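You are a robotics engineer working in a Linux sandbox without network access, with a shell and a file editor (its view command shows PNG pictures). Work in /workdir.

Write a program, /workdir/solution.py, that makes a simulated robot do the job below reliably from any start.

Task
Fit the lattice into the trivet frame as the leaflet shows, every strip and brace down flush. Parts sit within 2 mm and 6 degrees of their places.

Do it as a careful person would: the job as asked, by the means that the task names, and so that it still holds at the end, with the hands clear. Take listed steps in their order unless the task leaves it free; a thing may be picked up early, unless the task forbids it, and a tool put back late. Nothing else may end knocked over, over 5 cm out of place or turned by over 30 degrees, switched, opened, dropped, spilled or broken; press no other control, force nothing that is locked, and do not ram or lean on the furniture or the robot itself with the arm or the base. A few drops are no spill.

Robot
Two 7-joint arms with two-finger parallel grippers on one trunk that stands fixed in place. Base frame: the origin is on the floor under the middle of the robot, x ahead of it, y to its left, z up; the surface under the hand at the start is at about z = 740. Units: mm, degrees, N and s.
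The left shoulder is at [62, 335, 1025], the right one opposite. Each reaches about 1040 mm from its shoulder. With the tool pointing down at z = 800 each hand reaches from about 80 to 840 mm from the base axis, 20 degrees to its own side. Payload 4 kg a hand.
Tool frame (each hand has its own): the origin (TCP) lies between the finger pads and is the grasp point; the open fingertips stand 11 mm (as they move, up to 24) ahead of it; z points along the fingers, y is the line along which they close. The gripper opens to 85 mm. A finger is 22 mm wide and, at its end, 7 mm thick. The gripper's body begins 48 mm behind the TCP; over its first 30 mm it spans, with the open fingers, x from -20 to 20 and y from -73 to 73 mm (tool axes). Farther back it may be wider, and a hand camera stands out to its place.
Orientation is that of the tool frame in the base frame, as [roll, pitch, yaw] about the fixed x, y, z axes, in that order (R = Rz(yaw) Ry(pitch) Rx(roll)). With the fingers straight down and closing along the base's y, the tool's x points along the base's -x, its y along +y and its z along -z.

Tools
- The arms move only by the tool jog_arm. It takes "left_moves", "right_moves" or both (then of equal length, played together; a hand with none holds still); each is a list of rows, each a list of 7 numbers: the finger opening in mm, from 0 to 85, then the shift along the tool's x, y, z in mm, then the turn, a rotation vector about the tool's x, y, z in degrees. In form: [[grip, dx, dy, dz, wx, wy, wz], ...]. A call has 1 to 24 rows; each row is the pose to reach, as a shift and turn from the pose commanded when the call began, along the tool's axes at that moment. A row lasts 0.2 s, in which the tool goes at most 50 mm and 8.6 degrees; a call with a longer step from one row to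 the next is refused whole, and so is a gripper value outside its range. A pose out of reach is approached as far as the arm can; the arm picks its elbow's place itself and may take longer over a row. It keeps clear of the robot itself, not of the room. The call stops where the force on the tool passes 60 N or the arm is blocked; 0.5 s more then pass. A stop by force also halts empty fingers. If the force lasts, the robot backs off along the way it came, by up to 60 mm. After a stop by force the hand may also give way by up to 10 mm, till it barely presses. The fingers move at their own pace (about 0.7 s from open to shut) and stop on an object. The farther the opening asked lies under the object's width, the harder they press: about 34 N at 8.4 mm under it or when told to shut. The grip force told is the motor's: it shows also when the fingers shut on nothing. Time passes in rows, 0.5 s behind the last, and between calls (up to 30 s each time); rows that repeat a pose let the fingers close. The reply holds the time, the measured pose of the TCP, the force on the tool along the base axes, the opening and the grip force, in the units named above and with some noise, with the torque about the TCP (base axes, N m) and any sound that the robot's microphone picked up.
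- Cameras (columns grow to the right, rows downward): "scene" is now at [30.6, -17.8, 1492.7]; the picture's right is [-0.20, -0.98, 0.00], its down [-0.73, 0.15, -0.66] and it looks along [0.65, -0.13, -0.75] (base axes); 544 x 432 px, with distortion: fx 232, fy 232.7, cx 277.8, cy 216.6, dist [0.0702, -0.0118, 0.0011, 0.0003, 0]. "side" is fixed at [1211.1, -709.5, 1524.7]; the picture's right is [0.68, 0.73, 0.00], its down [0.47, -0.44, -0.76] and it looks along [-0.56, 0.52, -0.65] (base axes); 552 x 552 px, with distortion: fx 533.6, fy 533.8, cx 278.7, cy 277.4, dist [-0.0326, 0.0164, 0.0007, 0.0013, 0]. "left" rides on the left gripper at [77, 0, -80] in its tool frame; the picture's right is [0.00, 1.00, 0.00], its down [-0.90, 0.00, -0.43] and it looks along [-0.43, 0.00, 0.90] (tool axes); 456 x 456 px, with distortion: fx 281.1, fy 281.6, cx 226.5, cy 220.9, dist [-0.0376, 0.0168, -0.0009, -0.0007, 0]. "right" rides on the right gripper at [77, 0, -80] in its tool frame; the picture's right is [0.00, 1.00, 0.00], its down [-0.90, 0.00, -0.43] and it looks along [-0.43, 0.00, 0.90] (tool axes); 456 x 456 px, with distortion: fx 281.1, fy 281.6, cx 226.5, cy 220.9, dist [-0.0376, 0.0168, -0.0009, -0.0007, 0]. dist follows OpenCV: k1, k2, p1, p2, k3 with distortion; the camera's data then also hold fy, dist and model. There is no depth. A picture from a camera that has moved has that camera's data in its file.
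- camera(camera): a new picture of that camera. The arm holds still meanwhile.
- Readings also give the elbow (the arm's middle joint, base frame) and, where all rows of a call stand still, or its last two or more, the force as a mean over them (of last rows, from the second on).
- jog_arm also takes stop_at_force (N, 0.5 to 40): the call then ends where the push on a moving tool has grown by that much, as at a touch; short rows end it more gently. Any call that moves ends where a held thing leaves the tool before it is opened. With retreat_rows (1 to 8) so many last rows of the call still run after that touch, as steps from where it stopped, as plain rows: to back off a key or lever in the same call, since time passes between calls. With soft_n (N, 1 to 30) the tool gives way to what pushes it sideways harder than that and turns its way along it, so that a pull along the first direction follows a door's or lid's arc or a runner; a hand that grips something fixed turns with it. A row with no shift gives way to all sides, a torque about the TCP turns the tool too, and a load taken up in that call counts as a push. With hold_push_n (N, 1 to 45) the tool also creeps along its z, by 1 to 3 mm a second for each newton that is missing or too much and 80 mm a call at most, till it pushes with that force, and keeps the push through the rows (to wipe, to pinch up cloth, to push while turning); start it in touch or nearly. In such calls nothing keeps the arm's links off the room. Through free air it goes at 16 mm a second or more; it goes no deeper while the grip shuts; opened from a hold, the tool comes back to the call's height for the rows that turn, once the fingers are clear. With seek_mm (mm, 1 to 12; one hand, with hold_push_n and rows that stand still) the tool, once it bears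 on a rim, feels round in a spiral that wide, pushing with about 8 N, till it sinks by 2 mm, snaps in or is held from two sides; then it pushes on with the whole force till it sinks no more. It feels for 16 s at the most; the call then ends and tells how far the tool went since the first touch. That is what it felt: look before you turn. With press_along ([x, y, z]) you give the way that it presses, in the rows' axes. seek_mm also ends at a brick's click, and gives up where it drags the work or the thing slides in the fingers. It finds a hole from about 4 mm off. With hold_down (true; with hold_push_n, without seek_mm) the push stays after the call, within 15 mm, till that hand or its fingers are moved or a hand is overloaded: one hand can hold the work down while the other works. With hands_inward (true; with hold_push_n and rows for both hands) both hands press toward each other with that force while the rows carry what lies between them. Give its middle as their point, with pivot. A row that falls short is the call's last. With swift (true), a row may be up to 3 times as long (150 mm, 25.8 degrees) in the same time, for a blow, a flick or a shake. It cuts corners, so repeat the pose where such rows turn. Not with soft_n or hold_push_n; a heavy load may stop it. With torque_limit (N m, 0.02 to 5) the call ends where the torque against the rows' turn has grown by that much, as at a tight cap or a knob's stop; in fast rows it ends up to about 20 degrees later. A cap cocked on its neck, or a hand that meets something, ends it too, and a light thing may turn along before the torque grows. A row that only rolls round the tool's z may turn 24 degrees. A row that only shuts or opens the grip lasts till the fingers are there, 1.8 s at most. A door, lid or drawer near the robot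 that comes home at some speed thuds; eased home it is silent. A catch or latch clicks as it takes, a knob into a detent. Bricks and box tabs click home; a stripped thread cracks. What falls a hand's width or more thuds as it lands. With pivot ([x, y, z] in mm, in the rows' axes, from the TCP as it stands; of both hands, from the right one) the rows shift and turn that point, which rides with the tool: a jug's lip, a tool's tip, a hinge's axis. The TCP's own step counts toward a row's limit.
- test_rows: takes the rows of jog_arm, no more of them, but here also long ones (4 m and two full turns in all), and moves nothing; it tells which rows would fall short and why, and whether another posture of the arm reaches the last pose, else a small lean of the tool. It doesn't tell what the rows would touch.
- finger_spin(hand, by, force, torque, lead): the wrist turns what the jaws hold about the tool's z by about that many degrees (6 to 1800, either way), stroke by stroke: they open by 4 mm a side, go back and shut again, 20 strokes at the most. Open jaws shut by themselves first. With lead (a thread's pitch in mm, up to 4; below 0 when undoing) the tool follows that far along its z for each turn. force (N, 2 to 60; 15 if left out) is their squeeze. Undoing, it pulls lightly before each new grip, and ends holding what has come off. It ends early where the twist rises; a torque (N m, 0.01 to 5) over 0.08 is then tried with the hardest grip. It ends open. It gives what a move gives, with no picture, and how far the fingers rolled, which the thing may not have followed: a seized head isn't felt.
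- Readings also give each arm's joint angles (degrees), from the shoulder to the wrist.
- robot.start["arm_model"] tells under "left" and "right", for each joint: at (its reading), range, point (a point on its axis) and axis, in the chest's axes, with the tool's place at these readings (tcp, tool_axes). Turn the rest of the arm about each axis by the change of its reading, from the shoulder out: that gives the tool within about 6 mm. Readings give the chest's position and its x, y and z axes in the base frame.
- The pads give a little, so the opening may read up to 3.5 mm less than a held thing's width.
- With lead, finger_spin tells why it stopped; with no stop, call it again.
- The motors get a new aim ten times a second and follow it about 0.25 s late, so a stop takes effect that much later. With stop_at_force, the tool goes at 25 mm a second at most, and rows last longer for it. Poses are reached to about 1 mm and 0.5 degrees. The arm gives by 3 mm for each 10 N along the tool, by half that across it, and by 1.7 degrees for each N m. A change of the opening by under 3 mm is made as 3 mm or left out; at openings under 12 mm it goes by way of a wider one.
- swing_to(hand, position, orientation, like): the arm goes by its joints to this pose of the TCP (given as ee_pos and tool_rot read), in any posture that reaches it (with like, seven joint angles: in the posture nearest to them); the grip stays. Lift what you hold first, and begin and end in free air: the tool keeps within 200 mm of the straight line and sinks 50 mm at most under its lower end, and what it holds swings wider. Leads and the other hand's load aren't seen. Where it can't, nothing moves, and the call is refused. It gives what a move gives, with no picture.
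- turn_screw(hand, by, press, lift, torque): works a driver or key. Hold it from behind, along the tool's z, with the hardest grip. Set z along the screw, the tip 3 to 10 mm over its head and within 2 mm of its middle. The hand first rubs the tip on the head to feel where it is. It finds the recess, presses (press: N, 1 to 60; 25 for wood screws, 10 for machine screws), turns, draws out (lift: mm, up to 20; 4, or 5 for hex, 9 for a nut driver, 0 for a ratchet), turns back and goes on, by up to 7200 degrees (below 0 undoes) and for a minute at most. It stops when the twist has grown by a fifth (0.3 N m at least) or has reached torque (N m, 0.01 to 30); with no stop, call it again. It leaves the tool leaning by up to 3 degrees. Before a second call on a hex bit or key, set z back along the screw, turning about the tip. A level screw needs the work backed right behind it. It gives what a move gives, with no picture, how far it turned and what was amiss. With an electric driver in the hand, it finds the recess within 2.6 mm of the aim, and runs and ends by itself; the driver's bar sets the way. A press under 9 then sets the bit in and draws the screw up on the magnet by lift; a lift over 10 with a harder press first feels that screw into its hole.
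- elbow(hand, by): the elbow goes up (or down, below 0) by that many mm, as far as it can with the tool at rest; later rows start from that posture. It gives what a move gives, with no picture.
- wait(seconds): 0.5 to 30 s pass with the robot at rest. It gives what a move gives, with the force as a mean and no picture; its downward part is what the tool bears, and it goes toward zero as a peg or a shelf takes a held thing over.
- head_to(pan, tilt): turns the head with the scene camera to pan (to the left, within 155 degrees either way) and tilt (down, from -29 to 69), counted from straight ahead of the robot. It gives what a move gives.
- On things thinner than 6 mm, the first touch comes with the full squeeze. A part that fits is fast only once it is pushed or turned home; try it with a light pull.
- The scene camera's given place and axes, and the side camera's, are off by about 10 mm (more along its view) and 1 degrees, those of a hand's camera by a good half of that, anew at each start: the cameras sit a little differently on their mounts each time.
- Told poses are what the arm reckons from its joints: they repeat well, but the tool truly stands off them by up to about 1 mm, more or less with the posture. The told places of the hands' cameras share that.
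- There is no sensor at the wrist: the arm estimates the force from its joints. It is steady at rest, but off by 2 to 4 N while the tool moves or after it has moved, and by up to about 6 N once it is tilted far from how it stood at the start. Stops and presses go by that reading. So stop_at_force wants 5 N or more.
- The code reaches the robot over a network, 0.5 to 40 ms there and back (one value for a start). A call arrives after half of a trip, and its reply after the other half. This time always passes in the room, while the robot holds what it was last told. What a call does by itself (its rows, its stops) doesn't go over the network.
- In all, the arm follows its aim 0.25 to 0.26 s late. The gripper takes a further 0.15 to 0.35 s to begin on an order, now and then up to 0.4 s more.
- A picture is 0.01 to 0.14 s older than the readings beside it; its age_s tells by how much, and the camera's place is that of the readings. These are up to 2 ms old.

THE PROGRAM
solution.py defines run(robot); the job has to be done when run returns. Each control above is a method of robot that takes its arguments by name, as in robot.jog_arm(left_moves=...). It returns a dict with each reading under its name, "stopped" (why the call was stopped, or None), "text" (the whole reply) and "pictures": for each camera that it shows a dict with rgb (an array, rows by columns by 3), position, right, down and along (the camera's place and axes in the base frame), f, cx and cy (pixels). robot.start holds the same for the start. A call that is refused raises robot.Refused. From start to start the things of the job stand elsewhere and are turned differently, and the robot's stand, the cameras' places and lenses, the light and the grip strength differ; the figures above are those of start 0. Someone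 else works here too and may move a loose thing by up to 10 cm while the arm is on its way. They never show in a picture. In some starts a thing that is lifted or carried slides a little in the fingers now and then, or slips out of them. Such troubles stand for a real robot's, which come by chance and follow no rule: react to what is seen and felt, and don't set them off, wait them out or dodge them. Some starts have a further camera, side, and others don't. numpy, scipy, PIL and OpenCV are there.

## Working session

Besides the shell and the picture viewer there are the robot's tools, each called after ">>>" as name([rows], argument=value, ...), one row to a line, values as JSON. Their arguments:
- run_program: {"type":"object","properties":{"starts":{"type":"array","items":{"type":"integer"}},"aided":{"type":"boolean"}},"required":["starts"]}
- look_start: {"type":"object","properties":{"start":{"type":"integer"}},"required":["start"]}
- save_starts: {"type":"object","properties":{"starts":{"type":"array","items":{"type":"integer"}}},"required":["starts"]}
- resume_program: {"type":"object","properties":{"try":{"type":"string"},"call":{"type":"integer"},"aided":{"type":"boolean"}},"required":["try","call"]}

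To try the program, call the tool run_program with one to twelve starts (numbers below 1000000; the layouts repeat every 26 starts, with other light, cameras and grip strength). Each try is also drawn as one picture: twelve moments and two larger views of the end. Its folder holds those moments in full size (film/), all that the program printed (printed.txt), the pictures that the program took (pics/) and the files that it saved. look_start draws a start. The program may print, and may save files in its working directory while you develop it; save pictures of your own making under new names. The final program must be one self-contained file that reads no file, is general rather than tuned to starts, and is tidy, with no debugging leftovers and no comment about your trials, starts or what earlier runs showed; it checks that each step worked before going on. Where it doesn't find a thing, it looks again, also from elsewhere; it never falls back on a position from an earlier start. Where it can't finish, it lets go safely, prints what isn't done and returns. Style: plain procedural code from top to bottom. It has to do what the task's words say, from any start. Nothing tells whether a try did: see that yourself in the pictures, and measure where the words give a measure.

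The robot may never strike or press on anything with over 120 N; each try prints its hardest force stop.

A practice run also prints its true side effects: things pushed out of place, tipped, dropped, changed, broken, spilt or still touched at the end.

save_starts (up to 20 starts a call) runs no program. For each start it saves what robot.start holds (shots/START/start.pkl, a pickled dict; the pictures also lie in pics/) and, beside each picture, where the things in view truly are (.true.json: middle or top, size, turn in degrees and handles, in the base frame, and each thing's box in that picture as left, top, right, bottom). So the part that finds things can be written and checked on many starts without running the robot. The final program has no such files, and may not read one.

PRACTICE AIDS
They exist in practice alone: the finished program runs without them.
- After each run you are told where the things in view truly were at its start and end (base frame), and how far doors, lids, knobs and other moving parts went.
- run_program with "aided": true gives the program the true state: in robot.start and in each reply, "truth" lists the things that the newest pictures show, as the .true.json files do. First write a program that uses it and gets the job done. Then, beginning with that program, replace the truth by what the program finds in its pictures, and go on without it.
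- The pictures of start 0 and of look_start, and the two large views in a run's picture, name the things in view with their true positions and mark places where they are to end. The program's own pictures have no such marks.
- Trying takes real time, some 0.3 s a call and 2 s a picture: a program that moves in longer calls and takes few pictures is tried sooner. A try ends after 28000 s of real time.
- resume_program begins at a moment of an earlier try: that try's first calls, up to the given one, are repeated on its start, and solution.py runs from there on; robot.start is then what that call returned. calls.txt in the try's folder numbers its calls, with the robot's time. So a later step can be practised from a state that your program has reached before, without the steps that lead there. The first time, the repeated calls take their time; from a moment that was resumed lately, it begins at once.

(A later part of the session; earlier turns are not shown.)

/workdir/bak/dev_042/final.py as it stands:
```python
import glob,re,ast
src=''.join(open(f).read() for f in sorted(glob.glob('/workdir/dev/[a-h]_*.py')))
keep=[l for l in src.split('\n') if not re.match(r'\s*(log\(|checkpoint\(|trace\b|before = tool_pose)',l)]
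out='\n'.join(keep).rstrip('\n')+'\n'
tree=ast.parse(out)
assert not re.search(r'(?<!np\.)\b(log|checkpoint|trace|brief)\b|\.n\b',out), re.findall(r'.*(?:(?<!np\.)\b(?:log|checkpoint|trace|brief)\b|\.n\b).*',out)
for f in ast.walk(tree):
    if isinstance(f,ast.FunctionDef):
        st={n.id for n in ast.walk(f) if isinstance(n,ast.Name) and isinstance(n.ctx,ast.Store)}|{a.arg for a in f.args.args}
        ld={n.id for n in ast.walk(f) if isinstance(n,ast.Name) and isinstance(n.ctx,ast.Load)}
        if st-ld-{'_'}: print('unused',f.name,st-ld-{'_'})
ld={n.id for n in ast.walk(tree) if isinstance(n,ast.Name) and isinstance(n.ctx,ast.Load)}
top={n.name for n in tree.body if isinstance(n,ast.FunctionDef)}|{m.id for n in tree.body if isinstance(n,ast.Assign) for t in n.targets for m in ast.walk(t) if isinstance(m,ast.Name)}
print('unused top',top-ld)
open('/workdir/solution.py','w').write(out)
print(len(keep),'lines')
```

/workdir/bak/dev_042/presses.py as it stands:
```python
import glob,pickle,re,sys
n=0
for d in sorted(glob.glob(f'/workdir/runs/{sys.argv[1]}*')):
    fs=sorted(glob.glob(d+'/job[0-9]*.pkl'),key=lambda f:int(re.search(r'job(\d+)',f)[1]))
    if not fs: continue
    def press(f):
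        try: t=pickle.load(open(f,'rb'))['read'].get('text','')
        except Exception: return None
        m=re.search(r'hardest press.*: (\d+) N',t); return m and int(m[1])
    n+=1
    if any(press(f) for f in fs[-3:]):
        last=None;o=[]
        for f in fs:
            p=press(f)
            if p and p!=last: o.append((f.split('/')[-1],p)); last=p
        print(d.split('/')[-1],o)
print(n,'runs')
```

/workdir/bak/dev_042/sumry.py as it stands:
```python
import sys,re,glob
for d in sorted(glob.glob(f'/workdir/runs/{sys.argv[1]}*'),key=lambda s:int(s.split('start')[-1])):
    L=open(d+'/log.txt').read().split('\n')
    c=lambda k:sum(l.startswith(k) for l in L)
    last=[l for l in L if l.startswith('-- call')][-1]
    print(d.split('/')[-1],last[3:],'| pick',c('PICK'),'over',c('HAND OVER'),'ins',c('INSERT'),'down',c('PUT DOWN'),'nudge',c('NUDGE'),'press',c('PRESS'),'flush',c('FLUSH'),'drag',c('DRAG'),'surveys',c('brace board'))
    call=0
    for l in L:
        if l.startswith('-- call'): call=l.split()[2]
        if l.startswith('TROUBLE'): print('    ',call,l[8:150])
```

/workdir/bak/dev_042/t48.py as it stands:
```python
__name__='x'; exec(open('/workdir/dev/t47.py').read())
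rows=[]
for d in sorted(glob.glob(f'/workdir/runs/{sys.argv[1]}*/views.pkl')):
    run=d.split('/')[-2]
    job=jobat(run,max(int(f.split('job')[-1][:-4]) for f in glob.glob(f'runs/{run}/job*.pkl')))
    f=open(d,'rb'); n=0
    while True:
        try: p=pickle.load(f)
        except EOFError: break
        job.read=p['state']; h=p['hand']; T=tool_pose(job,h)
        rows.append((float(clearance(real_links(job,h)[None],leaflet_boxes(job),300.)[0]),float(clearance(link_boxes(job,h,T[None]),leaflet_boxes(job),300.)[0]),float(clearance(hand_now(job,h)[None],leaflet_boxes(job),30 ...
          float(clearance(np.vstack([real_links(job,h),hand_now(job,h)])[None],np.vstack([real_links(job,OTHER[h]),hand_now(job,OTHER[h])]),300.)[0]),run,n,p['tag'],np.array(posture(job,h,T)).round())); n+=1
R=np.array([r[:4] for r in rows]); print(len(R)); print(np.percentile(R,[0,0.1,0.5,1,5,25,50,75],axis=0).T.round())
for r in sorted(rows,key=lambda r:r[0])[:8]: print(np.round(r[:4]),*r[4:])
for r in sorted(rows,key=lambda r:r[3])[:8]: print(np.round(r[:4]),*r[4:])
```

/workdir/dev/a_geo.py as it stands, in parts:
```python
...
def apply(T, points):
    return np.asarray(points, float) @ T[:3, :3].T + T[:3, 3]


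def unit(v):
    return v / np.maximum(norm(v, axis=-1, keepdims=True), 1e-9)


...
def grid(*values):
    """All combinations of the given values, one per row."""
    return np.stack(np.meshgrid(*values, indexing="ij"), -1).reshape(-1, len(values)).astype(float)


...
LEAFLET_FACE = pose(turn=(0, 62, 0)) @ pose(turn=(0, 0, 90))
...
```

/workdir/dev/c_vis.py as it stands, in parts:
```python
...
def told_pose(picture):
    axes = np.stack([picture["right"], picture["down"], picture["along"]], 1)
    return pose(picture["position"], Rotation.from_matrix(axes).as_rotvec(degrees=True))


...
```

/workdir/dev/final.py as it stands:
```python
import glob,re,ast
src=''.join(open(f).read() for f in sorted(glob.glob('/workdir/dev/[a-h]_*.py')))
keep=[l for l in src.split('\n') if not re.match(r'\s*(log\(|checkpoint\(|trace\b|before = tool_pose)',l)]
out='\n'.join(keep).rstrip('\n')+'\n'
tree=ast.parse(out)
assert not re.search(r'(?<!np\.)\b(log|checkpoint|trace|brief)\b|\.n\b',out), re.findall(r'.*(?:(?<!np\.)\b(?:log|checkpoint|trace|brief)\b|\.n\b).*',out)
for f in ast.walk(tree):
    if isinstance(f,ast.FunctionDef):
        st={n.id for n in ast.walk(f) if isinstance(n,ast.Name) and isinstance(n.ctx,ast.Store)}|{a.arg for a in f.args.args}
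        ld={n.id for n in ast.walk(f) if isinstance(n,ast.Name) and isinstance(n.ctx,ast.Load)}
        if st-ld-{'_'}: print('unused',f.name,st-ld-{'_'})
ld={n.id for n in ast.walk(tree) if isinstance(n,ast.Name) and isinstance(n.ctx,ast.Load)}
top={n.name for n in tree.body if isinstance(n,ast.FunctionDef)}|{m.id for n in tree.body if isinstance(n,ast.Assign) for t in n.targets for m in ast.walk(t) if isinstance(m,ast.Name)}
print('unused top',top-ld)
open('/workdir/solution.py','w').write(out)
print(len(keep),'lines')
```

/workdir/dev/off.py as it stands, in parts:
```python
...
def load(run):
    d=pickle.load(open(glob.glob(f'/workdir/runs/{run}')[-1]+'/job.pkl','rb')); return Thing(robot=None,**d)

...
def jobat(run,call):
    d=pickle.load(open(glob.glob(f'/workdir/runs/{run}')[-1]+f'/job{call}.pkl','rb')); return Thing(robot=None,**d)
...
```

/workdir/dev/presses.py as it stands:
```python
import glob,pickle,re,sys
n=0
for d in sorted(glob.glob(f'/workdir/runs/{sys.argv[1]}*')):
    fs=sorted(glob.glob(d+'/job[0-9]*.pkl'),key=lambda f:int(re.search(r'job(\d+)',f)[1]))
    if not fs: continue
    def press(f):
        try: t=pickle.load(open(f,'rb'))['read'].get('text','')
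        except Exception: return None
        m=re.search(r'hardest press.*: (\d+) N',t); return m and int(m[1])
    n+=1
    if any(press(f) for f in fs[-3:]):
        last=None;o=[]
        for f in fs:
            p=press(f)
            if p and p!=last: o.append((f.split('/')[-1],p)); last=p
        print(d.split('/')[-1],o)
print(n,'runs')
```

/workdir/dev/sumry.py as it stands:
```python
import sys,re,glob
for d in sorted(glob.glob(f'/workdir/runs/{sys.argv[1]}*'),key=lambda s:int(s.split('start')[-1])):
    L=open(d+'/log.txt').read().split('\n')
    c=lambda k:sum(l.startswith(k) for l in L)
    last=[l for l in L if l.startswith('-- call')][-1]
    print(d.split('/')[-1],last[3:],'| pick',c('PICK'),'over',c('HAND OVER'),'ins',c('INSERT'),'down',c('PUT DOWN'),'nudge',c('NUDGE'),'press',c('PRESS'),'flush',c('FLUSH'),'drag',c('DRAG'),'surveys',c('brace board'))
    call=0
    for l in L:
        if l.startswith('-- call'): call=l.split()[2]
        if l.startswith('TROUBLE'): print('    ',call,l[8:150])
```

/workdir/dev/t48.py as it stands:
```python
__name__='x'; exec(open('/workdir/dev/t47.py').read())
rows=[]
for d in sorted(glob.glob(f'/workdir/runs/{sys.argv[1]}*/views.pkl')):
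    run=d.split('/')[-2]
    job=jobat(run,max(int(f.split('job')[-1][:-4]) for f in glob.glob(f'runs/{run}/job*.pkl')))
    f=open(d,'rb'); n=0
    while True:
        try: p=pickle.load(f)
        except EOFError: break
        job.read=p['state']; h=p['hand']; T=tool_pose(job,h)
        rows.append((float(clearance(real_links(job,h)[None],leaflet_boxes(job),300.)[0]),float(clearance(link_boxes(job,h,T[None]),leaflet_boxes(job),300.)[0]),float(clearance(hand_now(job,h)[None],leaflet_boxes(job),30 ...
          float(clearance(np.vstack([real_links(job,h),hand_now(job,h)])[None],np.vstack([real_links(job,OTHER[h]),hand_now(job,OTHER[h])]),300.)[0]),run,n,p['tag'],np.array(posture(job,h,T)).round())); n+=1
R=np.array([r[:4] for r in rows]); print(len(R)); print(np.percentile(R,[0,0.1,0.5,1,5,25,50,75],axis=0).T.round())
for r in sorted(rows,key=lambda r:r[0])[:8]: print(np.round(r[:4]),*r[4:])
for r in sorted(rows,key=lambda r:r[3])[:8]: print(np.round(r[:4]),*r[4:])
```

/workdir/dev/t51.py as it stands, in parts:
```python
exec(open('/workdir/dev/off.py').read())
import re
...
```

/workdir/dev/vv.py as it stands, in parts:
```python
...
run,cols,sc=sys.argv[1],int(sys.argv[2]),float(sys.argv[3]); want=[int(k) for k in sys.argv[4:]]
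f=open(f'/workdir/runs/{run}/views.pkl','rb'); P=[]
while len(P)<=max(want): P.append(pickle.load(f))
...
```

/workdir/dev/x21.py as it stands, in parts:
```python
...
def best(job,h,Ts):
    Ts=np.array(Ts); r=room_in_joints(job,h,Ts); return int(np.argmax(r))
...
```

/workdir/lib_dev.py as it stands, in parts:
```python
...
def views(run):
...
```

```bash
cd /workdir && export OMP_NUM_THREADS=1 && ls runs | tail -3 && python3 dev/presses.py 042 && python3 dev/t48.py 042 && python3 dev/sumry.py 042; ls runs/042_start2626 | grep -v '^job'; grep -n -B3 -A12 "TROUBLE" runs/042_start2626/log.txt | cut -c1-200; grep -n "DRAG" runs/042_start2626/log.txt | cut -c1-200
```

```text
042_start2631
042_start2632
042_start2633
12 runs
2259
[[ 46.  48.  54.  61.  82. 119. 148. 178.]
 [ 34.  35.  39.  51.  68. 104. 135. 163.]
 [ 28.  29.  31.  34.  43.  94. 130. 175.]
 [ 12.  22.  25.  27.  30.  40. 212. 300.]]
[ 46.  36. 156.  38.] 042_start2630 113 sight_over<insert [ 716.   23.   95. -125.]
[ 46.  36. 156.  31.] 042_start2630 115 check_seated<insert [ 716.   23.   95. -125.]
[ 46.  36. 156.  42.] 042_start2630 111 sight_over<insert [ 716.   23.   95. -125.]
[52. 39. 51. 37.] 042_start2633 175 sight_over<insert [721. -51.  84. -83.]
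[ 52.  34. 149.  35.] 042_start2628 143 sight_over<insert [ 707.   22.   96. -100.]
[ 52.  34. 149.  37.] 042_start2628 145 sight_over<insert [ 707.   22.   96. -100.]
[ 52.  34. 149.  37.] 042_start2628 147 check_seated<insert [ 707.   22.   96. -100.]
[ 53.  36. 248. 300.] 042_start2633 53 look_at<inspect [722.  43.  91.  92.]
[104. 102. 214.  12.] 042_start2632 166 check_seated<insert [717. -20. 104. -17.]
[82. 68. 36. 12.] 042_start2632 165 check_seated<insert [717. -50.  87. -81.]
[110.  91. 165.  22.] 042_start2628 123 sight_over<insert [658. -23.  72. -23.]
[76. 65. 34. 22.] 042_start2628 124 sight_over<insert [ 464.   92.   37. -111.]
[132. 106. 193.  22.] 042_start2629 114 hand_over<advance [686. -21.  50.  38.]
[281. 289. 187.  22.] 042_start2629 115 hand_over<advance [571. -55.  71.  77.]
[181. 204. 181.  23.] 042_start2627 94 hand_over<advance [526.  41.  56. -16.]
[112.  94. 161.  23.] 042_start2627 93 hand_over<advance [695. -17.  71.  -9.]
042_start2622 call 860 t 1105.0 cpu 105 MB 255 | pick 14 over 0 ins 14 down 0 nudge 0 press 0 flush 1 drag 2 surveys 1
042_start2623 call 939 t 1269.1 cpu 120 MB 256 | pick 14 over 1 ins 14 down 0 nudge 1 press 0 flush 1 drag 2 surveys 1
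042_start2624 call 935 t 1307.4 cpu 122 MB 253 | pick 14 over 2 ins 14 down 0 nudge 1 press 0 flush 2 drag 2 surveys 1
042_start2625 call 1050 t 1486.0 cpu 174 MB 250 | pick 18 over 7 ins 15 down 0 nudge 1 press 0 flush 2 drag 2 surveys 1
     240 a part slipped out of the right hand 
     324 a part slipped out of the right hand 
     447 the fingers missed a cross 
     474 a part slipped out of the right hand 
042_start2626 call 938 t 1278.5 cpu 106 MB 255 | pick 14 over 3 ins 14 down 0 nudge 0 press 0 flush 2 drag 3 surveys 1
     142 the frame is no longer where it was 
042_start2627 call 946 t 1240.7 cpu 123 MB 255 | pick 14 over 2 ins 15 down 0 nudge 1 press 0 flush 1 drag 2 surveys 1
     849 the brace does not sit in the fingers as it should 
042_start2628 call 908 t 1203.5 cpu 110 MB 255 | pick 15 over 1 ins 14 down 0 nudge 0 press 0 flush 2 drag 2 surveys 1
     202 a part slipped out of the right hand 
042_start2629 call 950 t 1334.1 cpu 117 MB 255 | pick 17 over 4 ins 14 down 0 nudge 0 press 0 flush 1 drag 2 surveys 1
     197 a part slipped out of the right hand 
     276 a part slipped out of the right hand 
     347 a part slipped out of the right hand 
042_start2630 call 1029 t 1449.9 cpu 124 MB 255 | pick 14 over 2 ins 14 down 0 nudge 1 press 0 flush 3 drag 2 surveys 1
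042_start2631 call 959 t 1296.9 cpu 110 MB 255 | pick 15 over 3 ins 15 down 0 nudge 0 press 0 flush 2 drag 2 surveys 1
     562 a part slipped out of the right hand 
042_start2632 call 971 t 1382.3 cpu 133 MB 252 | pick 14 over 3 ins 14 down 0 nudge 2 press 0 flush 2 drag 2 surveys 1
042_start2633 call 949 t 1280.4 cpu 135 MB 253 | pick 16 over 2 ins 14 down 0 nudge 1 press 0 flush 1 drag 2 surveys 1
     394 the fingers missed a cross 
     795 the fingers missed a brace 
calls.txt
film
film.png
log.txt
pics
printed.txt
solution.py
views.pkl
44--- call 142 t 229.3 cpu 53 MB 255
45-  frame 54 1.0 [ 0.17 -0.01  0.1  -0.02 -0.    0.05]
46-DRAG [ 755.1  -129.24  740.17] [ 634.94 -109.2   740.17] right 0.5152540731412528 [-96.     0.    40.38]
47:TROUBLE the frame is no longer where it was 
48--- call 149 t 239.9 cpu 54 MB 255
49-  frame 56 1.0 [-75.87 -21.37   0.17  -0.01   0.03   2.42]
50--- call 152 t 242.9 cpu 55 MB 255
51-  frame 57 1.0 [ 0.   -0.5   0.21 -0.01  0.02 -0.02]
52-DRAG [ 676.27 -133.41  740.17] [636.36 -92.93 740.17] right 0.9867413152681254 [-96.    69.    40.38]
53-  closed 14.0 14 F=[1.5, -0.5, 1.2] w=14.0 ff=23.3
54-  dragged F=[5.9, -3.8, -0.3] w=14.0 ff=22.6 [-3.75  1.69  1.76 -0.1  -0.4  -0.23]
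55-  frame 59 1.0 [ 2.05 -9.12  0.26 -0.01  0.02  0.18]
56--- call 163 t 258.6 cpu 57 MB 255
57-PICK bearer [ 754.47 -395.77  760.18] right 0.0 6.0 [  0.     0.    22.34   0.   180.     0.  ] 12.0
58-  last look 60 0.97 180 [ 0.66 -0.16  0.12 -0.01 -0.12  0.03]
59-  closed 6.0 6.0 F=[0.7, -1.4, 1.3] w=6.0 ff=22.4
46:DRAG [ 755.1  -129.24  740.17] [ 634.94 -109.2   740.17] right 0.5152540731412528 [-96.     0.    40.38]
52:DRAG [ 676.27 -133.41  740.17] [636.36 -92.93 740.17] right 0.9867413152681254 [-96.    69.    40.38]
284:DRAG [ 636.39 -102.06  740.17] [ 675.64 -133.18  740.17] right 1.6259080005087212 [-96.    69.    40.38]
```

View /workdir/runs/042_start2626/film.png

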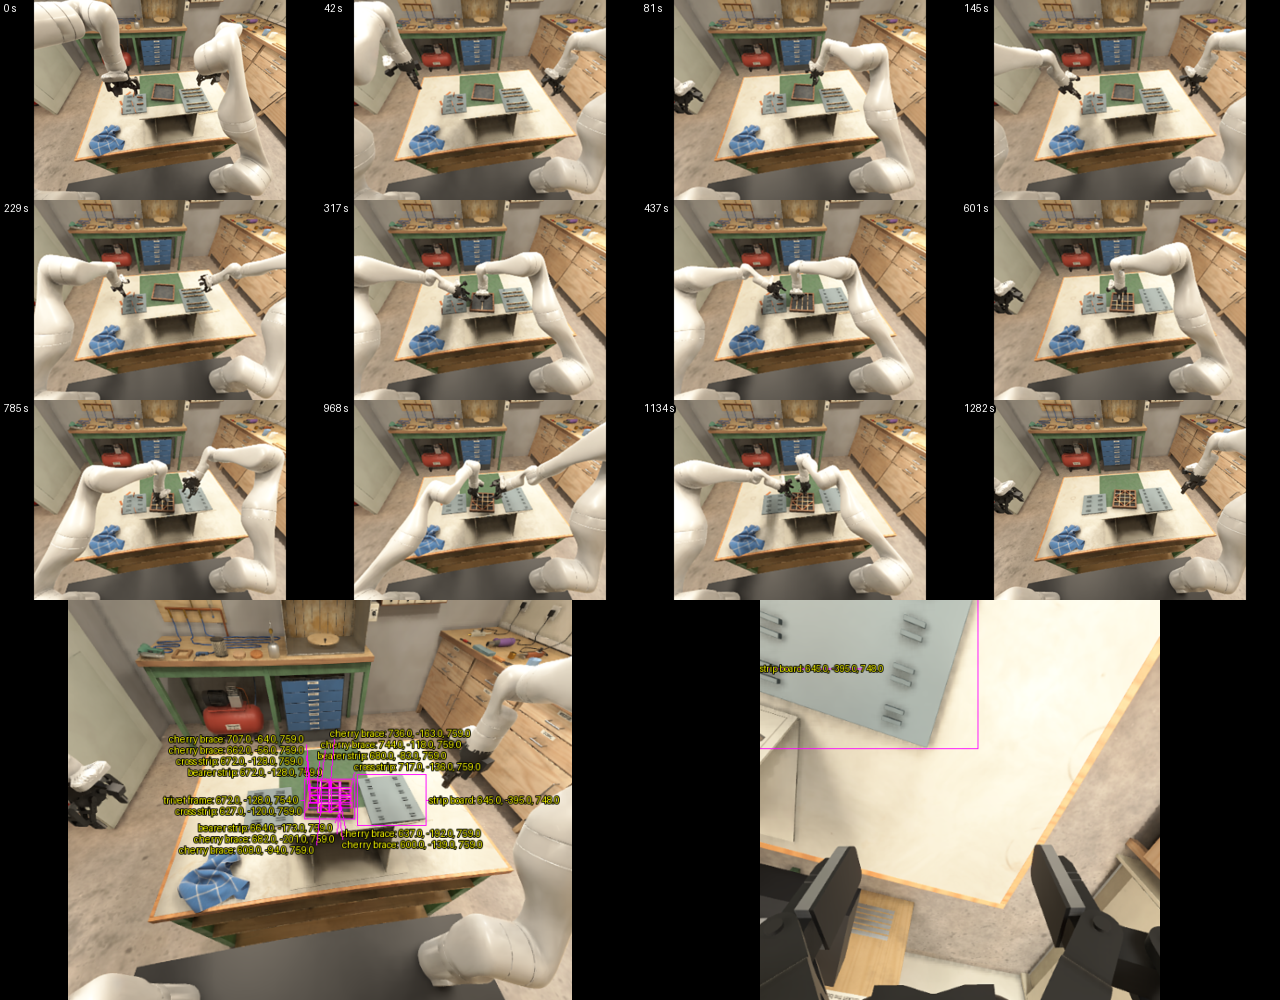

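```bash
cd /workdir && export OMP_NUM_THREADS=1 && python3 dev/final.py && python3 -m py_compile solution.py && sed -n '1,/^# -* the hands and arms/p' solution.py
```

```text
unused top {'run'}
2305 lines
"""Fit the lattice into the trivet frame: three bearers, three cross strips, eight braces.

The hand cameras find the frame, the leaflet and the parts. The frame is slid within reach if need
be. In the leaflet's order each part is picked up, passed to the other hand if it lies wrong,
measured over its slot and felt in. Last, all is checked to be flush and the frame is slid back.

Units are mm, degrees and N. Poses are 4 x 4 matrices in the base frame. A part's own axes are
x along its length, y across its thickness and z up as it sits in the frame. The frame's own x
runs along the bearers, and its origin lies on the bench under its middle.
"""
from types import SimpleNamespace as Thing

import cv2
import numpy as np
from numpy.linalg import inv, norm
from scipy.optimize import least_squares
from scipy.spatial.transform import Rotation

HANDS = ("left", "right")
OTHER = {"left": "right", "right": "left"}
SIDE = {"left": 1, "right": -1}
UP = np.array([0.0, 0.0, 1.0])
BENCH = 740.0   # given height of the bench
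RIM = 28.0      # height of the frame
PITCH = 46.0    # from one strip to the next
NOTCH = 6.4     # width of a notch
EASED = 0.15    # how far the wood's edges are rounded off
HALF = {"bearer": np.array([93.5, 3.0, 9.0]),
        "cross": np.array([93.5, 3.0, 9.0]),
        "brace": np.array([28.0, 2.5, 9.0])}


# ---------------------------------------------------------------- poses and boxes

def pose(shift=(0, 0, 0), turn=(0, 0, 0)):
    """Pose, or array of poses, from a shift and a rotation vector."""
    shift, turn = np.broadcast_arrays(np.asarray(shift, float), np.asarray(turn, float))
    T = np.zeros(shift.shape[:-1] + (4, 4))
    R = Rotation.from_rotvec(np.radians(turn).reshape(-1, 3)).as_matrix()
    T[..., :3, :3] = R.reshape(T.shape[:-2] + (3, 3))
    T[..., :3, 3] = shift
    T[..., 3, 3] = 1
    return T


def axes_pose(x, y, z, origin):
    x, y, z, origin = np.broadcast_arrays(x, y, z, origin)
    T = np.zeros(x.shape[:-1] + (4, 4))
    T[..., :3, :] = np.stack([x, y, z, origin], -1)
    T[..., 3, 3] = 1
    return T


def offset(A, B):
    """Shift and rotation vector that lead from A to B, in A's axes."""
    D = inv(A) @ B
    turn = Rotation.from_matrix(D[..., :3, :3].reshape(-1, 3, 3)).as_rotvec(degrees=True)
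    return np.concatenate([D[..., :3, 3], turn.reshape(D.shape[:-2] + (3,))], -1)


def nudged(T, step):
    return T @ pose(step[..., :3], step[..., 3:])


def raised(T, height):
    return pose(np.multiply.outer(height, UP)) @ T


def apply(T, points):
    return np.asarray(points, float) @ T[:3, :3].T + T[:3, 3]


def unit(v):
    return v / np.maximum(norm(v, axis=-1, keepdims=True), 1e-9)


def dot(a, b):
    return (a * b).sum(-1)


def grid(*values):
    """All combinations of the given values, one per row."""
    return np.stack(np.meshgrid(*values, indexing="ij"), -1).reshape(-1, len(values)).astype(float)


def boxes(*spans):
    """Boxes from (x0, x1, y0, y1, z0, z1). Each is five rows: three axes, middle, half sizes."""
    spans = np.array(spans, float).reshape(-1, 3, 2)
    B = np.zeros((len(spans), 5, 3))
    B[:, :3] = np.eye(3)
    B[:, 3] = spans.mean(2)
    B[:, 4] = np.abs(spans[..., 1] - spans[..., 0]) / 2
    return B


def placed(T, B):
    """The boxes B carried by a pose, or by each of an array of poses."""
    out = np.empty(T.shape[:-2] + B.shape)
    out[..., :4, :] = B[:, :4] @ np.swapaxes(T[..., None, :3, :3], -1, -2)
    out[..., 3, :] += T[..., None, :3, 3]
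    out[..., 4, :] = B[:, 4]
    return out


def grown(B, margin):
    B = B.copy()
    B[..., 4, :] += margin
    return B


def clearance(A, B, enough=8.0):
    """Gap, up to `enough`, between the boxes B and each of the sets of boxes A; below 0 they overlap."""
    out = np.full(len(A), enough)
    for first in range(0, len(A) if len(B) else 0, 200):
        some = A[first:first + 200]
        apart = some[:, :, None, 3] - B[:, 3]
        outside = np.maximum(np.abs(np.einsum("knmj,mij->knmi", apart, B[:, :3])) - B[:, 4], 0)
        k, n, m = np.nonzero(norm(outside, axis=-1) < norm(some[:, :, 4], axis=-1)[..., None] + enough)
        a, b = some[k, n], B[m]
        skew = np.cross(a[:, :3, None], b[:, None, :3]).reshape(-1, 9, 3)
        axes = np.concatenate([a[:, :3], b[:, :3], skew], 1)
        gaps = np.abs(axes @ apart[k, n, m][..., None])
        for box in (a, b):
            gaps -= np.abs(axes @ box[:, :3].transpose(0, 2, 1)) @ box[:, 4, :, None]
        length = norm(axes, axis=-1)
        gaps = np.where(length > 1e-3, gaps[..., 0] / np.maximum(length, 1e-3), -np.inf)
        np.minimum.at(out, first + k, gaps.max(1, initial=-np.inf))
    return out


def hidden(eye, points, B):
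    """Which points lie behind or in one of the boxes, seen from `eye`."""
    out = np.zeros(len(points), bool)
    if len(points) == 0 or len(B) == 0:
        return out
    rays = (points - eye).astype(np.float32)
    middle = unit(rays.mean(0))
    spread = np.arccos(np.clip((unit(rays) @ middle).min(), -1, 1))
    away = norm(B[:, 3] - eye, axis=1)
    size = np.arcsin(np.minimum(norm(B[:, 4], axis=1) / away, 1))
    size[size > 1.57] = np.pi
    for box in B[np.arccos(np.clip(unit(B[:, 3] - eye) @ middle, -1, 1)) < spread + size]:
        start = (box[:3] @ (eye - box[3])).astype(np.float32)[:, None]
        speed = box[:3].astype(np.float32) @ rays.T + np.float32(1e-6)
        half = np.copysign(box[4].astype(np.float32)[:, None], speed)
        enter, leave = ((-half - start) / speed).max(0), ((half - start) / speed).min(0)
        out |= (enter < leave) & (enter < 1) & (leave > 0)
    return out


# ---------------------------------------------------------------- shapes of the things

def edge_samples(a, b, normals, widths, spacing):
    """Rows of point, direction, the two faces' normals and their widths, along the edge a-b."""
    length = norm(b - a)
    count = max(1, int(length / spacing))
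    inset = min(1.0, length / 4)
    along = inset + (length - 2 * inset) * (np.arange(count) + 0.5) / count
    rest = np.concatenate([unit(b - a), *normals, widths])
    return np.hstack([a + along[:, None] * unit(b - a), np.tile(rest, (count, 1))])


def prism_edges(outline, axis, low, high, spacing, top_only=False):
    """Edge samples of an anticlockwise outline that is drawn out from low to high along an axis."""
    basis = np.roll(np.eye(3), -axis - 1, 0)
    corners = np.array(outline, float) @ basis[:2]
    along = basis[2]
    sides = np.roll(corners, -1, 0) - corners
    normals, lengths = unit(np.cross(sides, along)), norm(sides, axis=1)
    rows = []
    for i, corner in enumerate(corners):
        for level, sign in ((high, 1),) if top_only else ((high, 1), (low, -1)):
            a = corner + level * along
            widths = (high - low, 6.0 if axis == 2 else 18.0)
            short = spacing / 2 if lengths[i] < 20 else spacing
            rows.append(edge_samples(a, a + sides[i], (normals[i], sign * along), widths, short))
        if not top_only and np.cross(sides[i - 1], sides[i]) @ along > 0:
            rows.append(edge_samples(corner + low * along, corner + high * along,
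                                     (normals[i - 1], normals[i]), (lengths[i - 1], lengths[i]), spacing / 2))
    return np.vstack(rows)


def notched(start, end, level, depth):
    """Corners of a side that runs from start to end and has the three notches."""
    way = np.sign(end - start)
    corners = [(start, level)]
    for middle in way * PITCH * np.array([-1, 0, 1]):
        a, b = middle - way * NOTCH / 2, middle + way * NOTCH / 2
        corners += [(a, level), (a, level + depth), (b, level + depth), (b, level)]
    return corners + [(end, level)]


def between_notches(half):
    cuts = [-half] + [k * PITCH + s * NOTCH / 2 for k in (-1, 0, 1) for s in (-1, 1)] + [half]
    return list(zip(cuts[::2], cuts[1::2]))


def rectangle(x, y):
    return [(x, -y), (x, y), (-x, y), (-x, -y)]


# The leaflet's origin is the middle of its lower edge and it faces along x; its sheet leans back.
LEAFLET_FACE = pose(turn=(0, 62, 0)) @ pose(turn=(0, 0, 90))


def board_shape(half, rail, along, across, high):
    """A board with pairs of rails, `rail` long, at the given places."""
    rails = [(x, y + side * 6.0) for x in (-along, along) for y in across for side in (-1, 1)]
    outlines = [np.add(rectangle(rail / 2, 2.2), middle) for middle in rails]
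    return {"half": half,
            "edges": np.vstack([prism_edges(rectangle(*half), 2, 0, 11, 4.0, True)]
                               + [prism_edges(outline, 2, 11, high, 12.0, True) for outline in outlines]),
            "solid": boxes((-half[0], half[0], -half[1], half[1], 0, 11),
                           *[(x - rail / 2, x + rail / 2, y - 2.2, y + 2.2, 11, high) for x, y in rails])}


def build_shapes():
    end, thick, high = HALF["bearer"]
    shoulder = 88.5
    bearer = [(-end, -high), (end, -high)] + notched(end, -end, high, -high - 0.25)
    cross = notched(-shoulder, shoulder, -high, high + 0.25) + [
        (shoulder, 0.4), (end, 0.4), (end, high), (-end, high), (-end, 0.4), (-shoulder, 0.4)]
    tip, web, _ = HALF["brace"]
    brace = [(tip, 0), (tip - web, web), (web - tip, web), (-tip, 0), (web - tip, -web), (tip - web, -web)]
    wall = notched(89, -89, -89, -5)[:-1]
    opening = [corner for q in range(4) for corner in apply(pose(turn=(0, 0, -90 * q)), np.c_[wall, np.zeros(len(wall))])[:, :2]]
    side = boxes((94, 103, -103, 103, 0, RIM), *[(89, 94, a, b, 0, RIM) for a, b in between_notches(94)])
    point = web / np.sqrt(2)
    points = placed(pose([(tip - web, 0, 0), (web - tip, 0, 0)], (0, 0, 45)), boxes((-point, point, -point, point, -high, high)))
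    return {
        "bearer": {"edges": prism_edges([(z, x) for x, z in bearer[::-1]], 1, -thick, thick, 3.0),
                   "solid": boxes((-end, end, -thick, thick, -high, 0),
                                  *[(a, b, -thick, thick, -high, high) for a, b in between_notches(end)])},
        "cross": {"edges": prism_edges([(z, x) for x, z in cross[::-1]], 1, -thick, thick, 3.0),
                  "solid": boxes((-end, end, -thick, thick, 0, high),
                                 *[(a, b, -thick, thick, -high, high) for a, b in between_notches(shoulder)])},
        "brace": {"edges": prism_edges(brace, 2, -high, high, 2.0),
                  "solid": np.vstack([boxes((web - tip, tip - web, -web, web, -high, high)), points[:, 0]])},
        "frame": {"edges": np.vstack([prism_edges(rectangle(103, 103), 2, 0, RIM, 3.0, True),
                                      prism_edges(opening, 2, 10, RIM, 3.0, True)]),
                  "solid": np.vstack([boxes((-103, 103, -103, 103, 0, 10)),
                                      *placed(pose(turn=np.outer(range(4), 90 * UP)), side)])},
        "strip board": board_shape((115, 135), 22, 67.5, 44 * np.arange(-2.5, 3), 17),
        "brace board": board_shape((100, 105), 40, 48, 50 * np.arange(-1.5, 2), 16),
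        "leaflet": {"solid": np.vstack([placed(LEAFLET_FACE, boxes((-210, 210, 0, 297, -5, 0))),
                                        placed(LEAFLET_FACE, boxes((-130, 130, 0, 150, -90, 0))),
                                        boxes((-195, -60, -210, 210, 0, 180))])},
    }


SHAPES = build_shapes()


def build_slots():
    """The parts' places in the frame, with the leaflet's step for each."""
    lines = PITCH * np.array([0, -1, 1])
    slots = [Thing(kind="bearer", step=2, pose=pose((0, y, 19))) for y in lines]
    slots += [Thing(kind="cross", step=3, pose=pose((x, 0, 19), (0, 0, 90))) for x in lines]
    for step, sx in ((4, -1), (5, 1)):
        slots += [Thing(kind="brace", step=step, pose=pose((sx * x, sy * y, 19), (0, 0, -45 * sx * sy)))
                  for sy in (-1, 1) for x, y in ((69, 23), (23, 69))]
    for slot in slots:
        slot.filled, slot.failures = False, 0
    return slots


def work_shape(job):
    """The frame with the parts that sit in it, as one shape."""
    edges, solid = [SHAPES["frame"]["edges"]], [SHAPES["frame"]["solid"]]
    for slot in job.slots:
        if slot.filled:
            E = SHAPES[slot.kind]["edges"]
            E = E[apply(slot.pose, E[:, :3])[:, 2] > RIM - 0.1][::2]
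            turned = (E[:, 3:12].reshape(-1, 3) @ slot.pose[:3, :3].T).reshape(-1, 9)
            edges.append(np.c_[apply(slot.pose, E[:, :3]), turned, E[:, 12:]])
            solid.append(placed(slot.pose, SHAPES[slot.kind]["solid"]))
    return {"edges": np.vstack(edges), "solid": np.vstack(solid)}


# ---------------------------------------------------------------- the hands and arms
```

```bash
cd /workdir && grep -nE "open\(|pickle|import |__import__|runs/|start [0-9]|trial|debug|TODO" solution.py | head -30; awk 'length>135' solution.py | wc -l; ls shots | wc -l; ls shots/1000 shots/1000/pics 2>/dev/null | head -20
```

```text
11:from types import SimpleNamespace as Thing
13:import cv2
14:import numpy as np
15:from numpy.linalg import inv, norm
16:from scipy.optimize import least_squares
17:from scipy.spatial.transform import Rotation
496:        for trial in range(150):
497:            detour = np.r_[job.random.normal(0, (70, 70, 60)), 0, 0, 0] * (0.3 + trial / 100) + (0, 0, 30, 0, 0, 0)
498:            shares = ((0.5,), (0.15, 0.85), (0.0, 1.0))[trial % 3]
0
66
shots/1000:
pics
start.pkl

shots/1000/pics:
000_left.json
000_left.png
000_left.true.json
000_right.json
000_right.png
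000_right.true.json
000_scene.json
000_scene.png
000_scene.true.json
000_side.json
000_side.png
000_side.true.json
```

```bash
cd /workdir && export OMP_NUM_THREADS=1 && cat > dev/t53.py <<'E'
exec(open('/workdir/dev/off.py').read())
runs={}
for d in sorted(glob.glob('/workdir/runs/0[2-4]*/views.pkl')):
    run=d.split('/')[-2]
    if os.path.exists(f'runs/{run}/job0.pkl') and len(glob.glob(f'runs/{run}/job[0-9]*.pkl'))>8: runs[int(run.split('start')[1])%26]=run
ims=[]
for lay in range(26):
    im=np.zeros((198,280,3),np.uint8)
    if lay in runs:
        run=runs[lay]
        job=jobat(run,max(int(f.split('job')[-1][:-4]) for f in glob.glob(f'runs/{run}/job[0-9]*.pkl')))
        Fc=job.leaflet@LEAFLET_FACE
        Q=apply(Fc,grid(np.linspace(297,0,198),np.linspace(-210,210,280),[0])[:,[1,0,2]]); some=Q[::131]
        f=open(f'runs/{run}/views.pkl','rb'); best=(-1,None)
        for n in range(260):
            try: p=pickle.load(f)
            except EOFError: break
            C=told_pose(p)@job.mount[p['hand']]; q=apply(inv(C),some)
            u=q[:,:2]/np.maximum(q[:,2:],1)*p['f']+(p['cx'],p['cy'])
            ok=(q[:,2]>20)&(u.min(1)>0)&(u[:,0]<455)&(u[:,1]<300)
            s=ok.mean()**3*(unit(C[:3,3]-some)@Fc[:3,2]).mean()
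            if s>best[0]: best=(s,p,C)
        _,p,C=best; q=apply(inv(C),Q); u=(q[:,:2]/np.maximum(q[:,2:],1)*p['f']+(p['cx'],p['cy'])).astype(np.float32).reshape(198,280,2)
        im=cv2.remap(cv2.imdecode(p['rgb'],1)[...,::-1].copy(),u[...,0],u[...,1],cv2.INTER_CUBIC)
    cv2.putText(im,str(lay),(3,14),0,.5,(0,0,255),2); ims.append(im)
while len(ims)%6: ims.append(ims[0]*0)
cv2.imwrite('v.png',np.vstack([np.hstack(ims[i:i+6]) for i in range(0,len(ims),6)])); print(len(runs))
E
rm -f v.png; python3 dev/t53.py
```

```text
24
```

View /workdir/v.png

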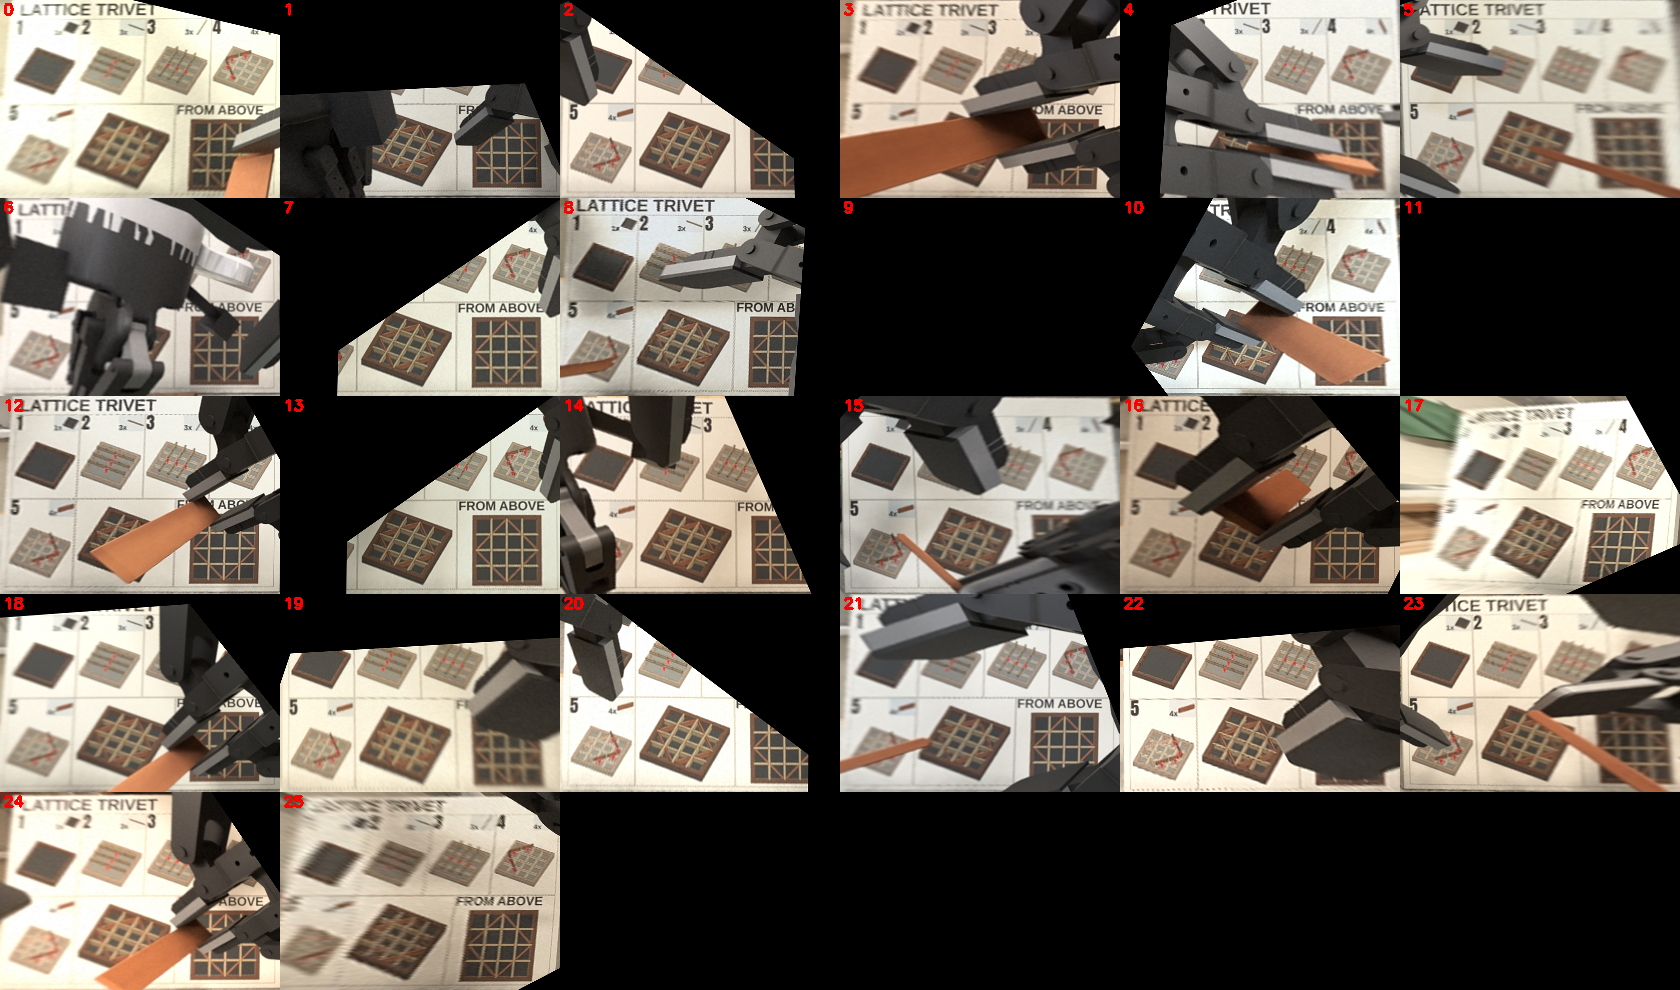

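```bash
cd /workdir && export OMP_NUM_THREADS=1 && sed -i 's/\btrial\b/attempt/g' dev/b_arm.py && python3 dev/final.py && python3 -m py_compile solution.py && cp solution.py bak/final_043.py && md5sum solution.py && grep -cE "\blog\(|pickle|checkpoint" solution.py; grep -nE "\blog\(" solution.py | cut -c1-140
```

```text
unused top {'run'}
2305 lines
c0f9814faeb9d1ebb1c68dde1c956476  solution.py
3
673:    logs = np.log(profile[..., :3] + 25)
752:    return np.log(view.image + 20) @ np.array(weights, np.float32)
913:        job.white[hand] = np.median(np.log(colours[colours[:, 1] >= np.percentile(colours[:, 1], 75)] + 20), 0)
```

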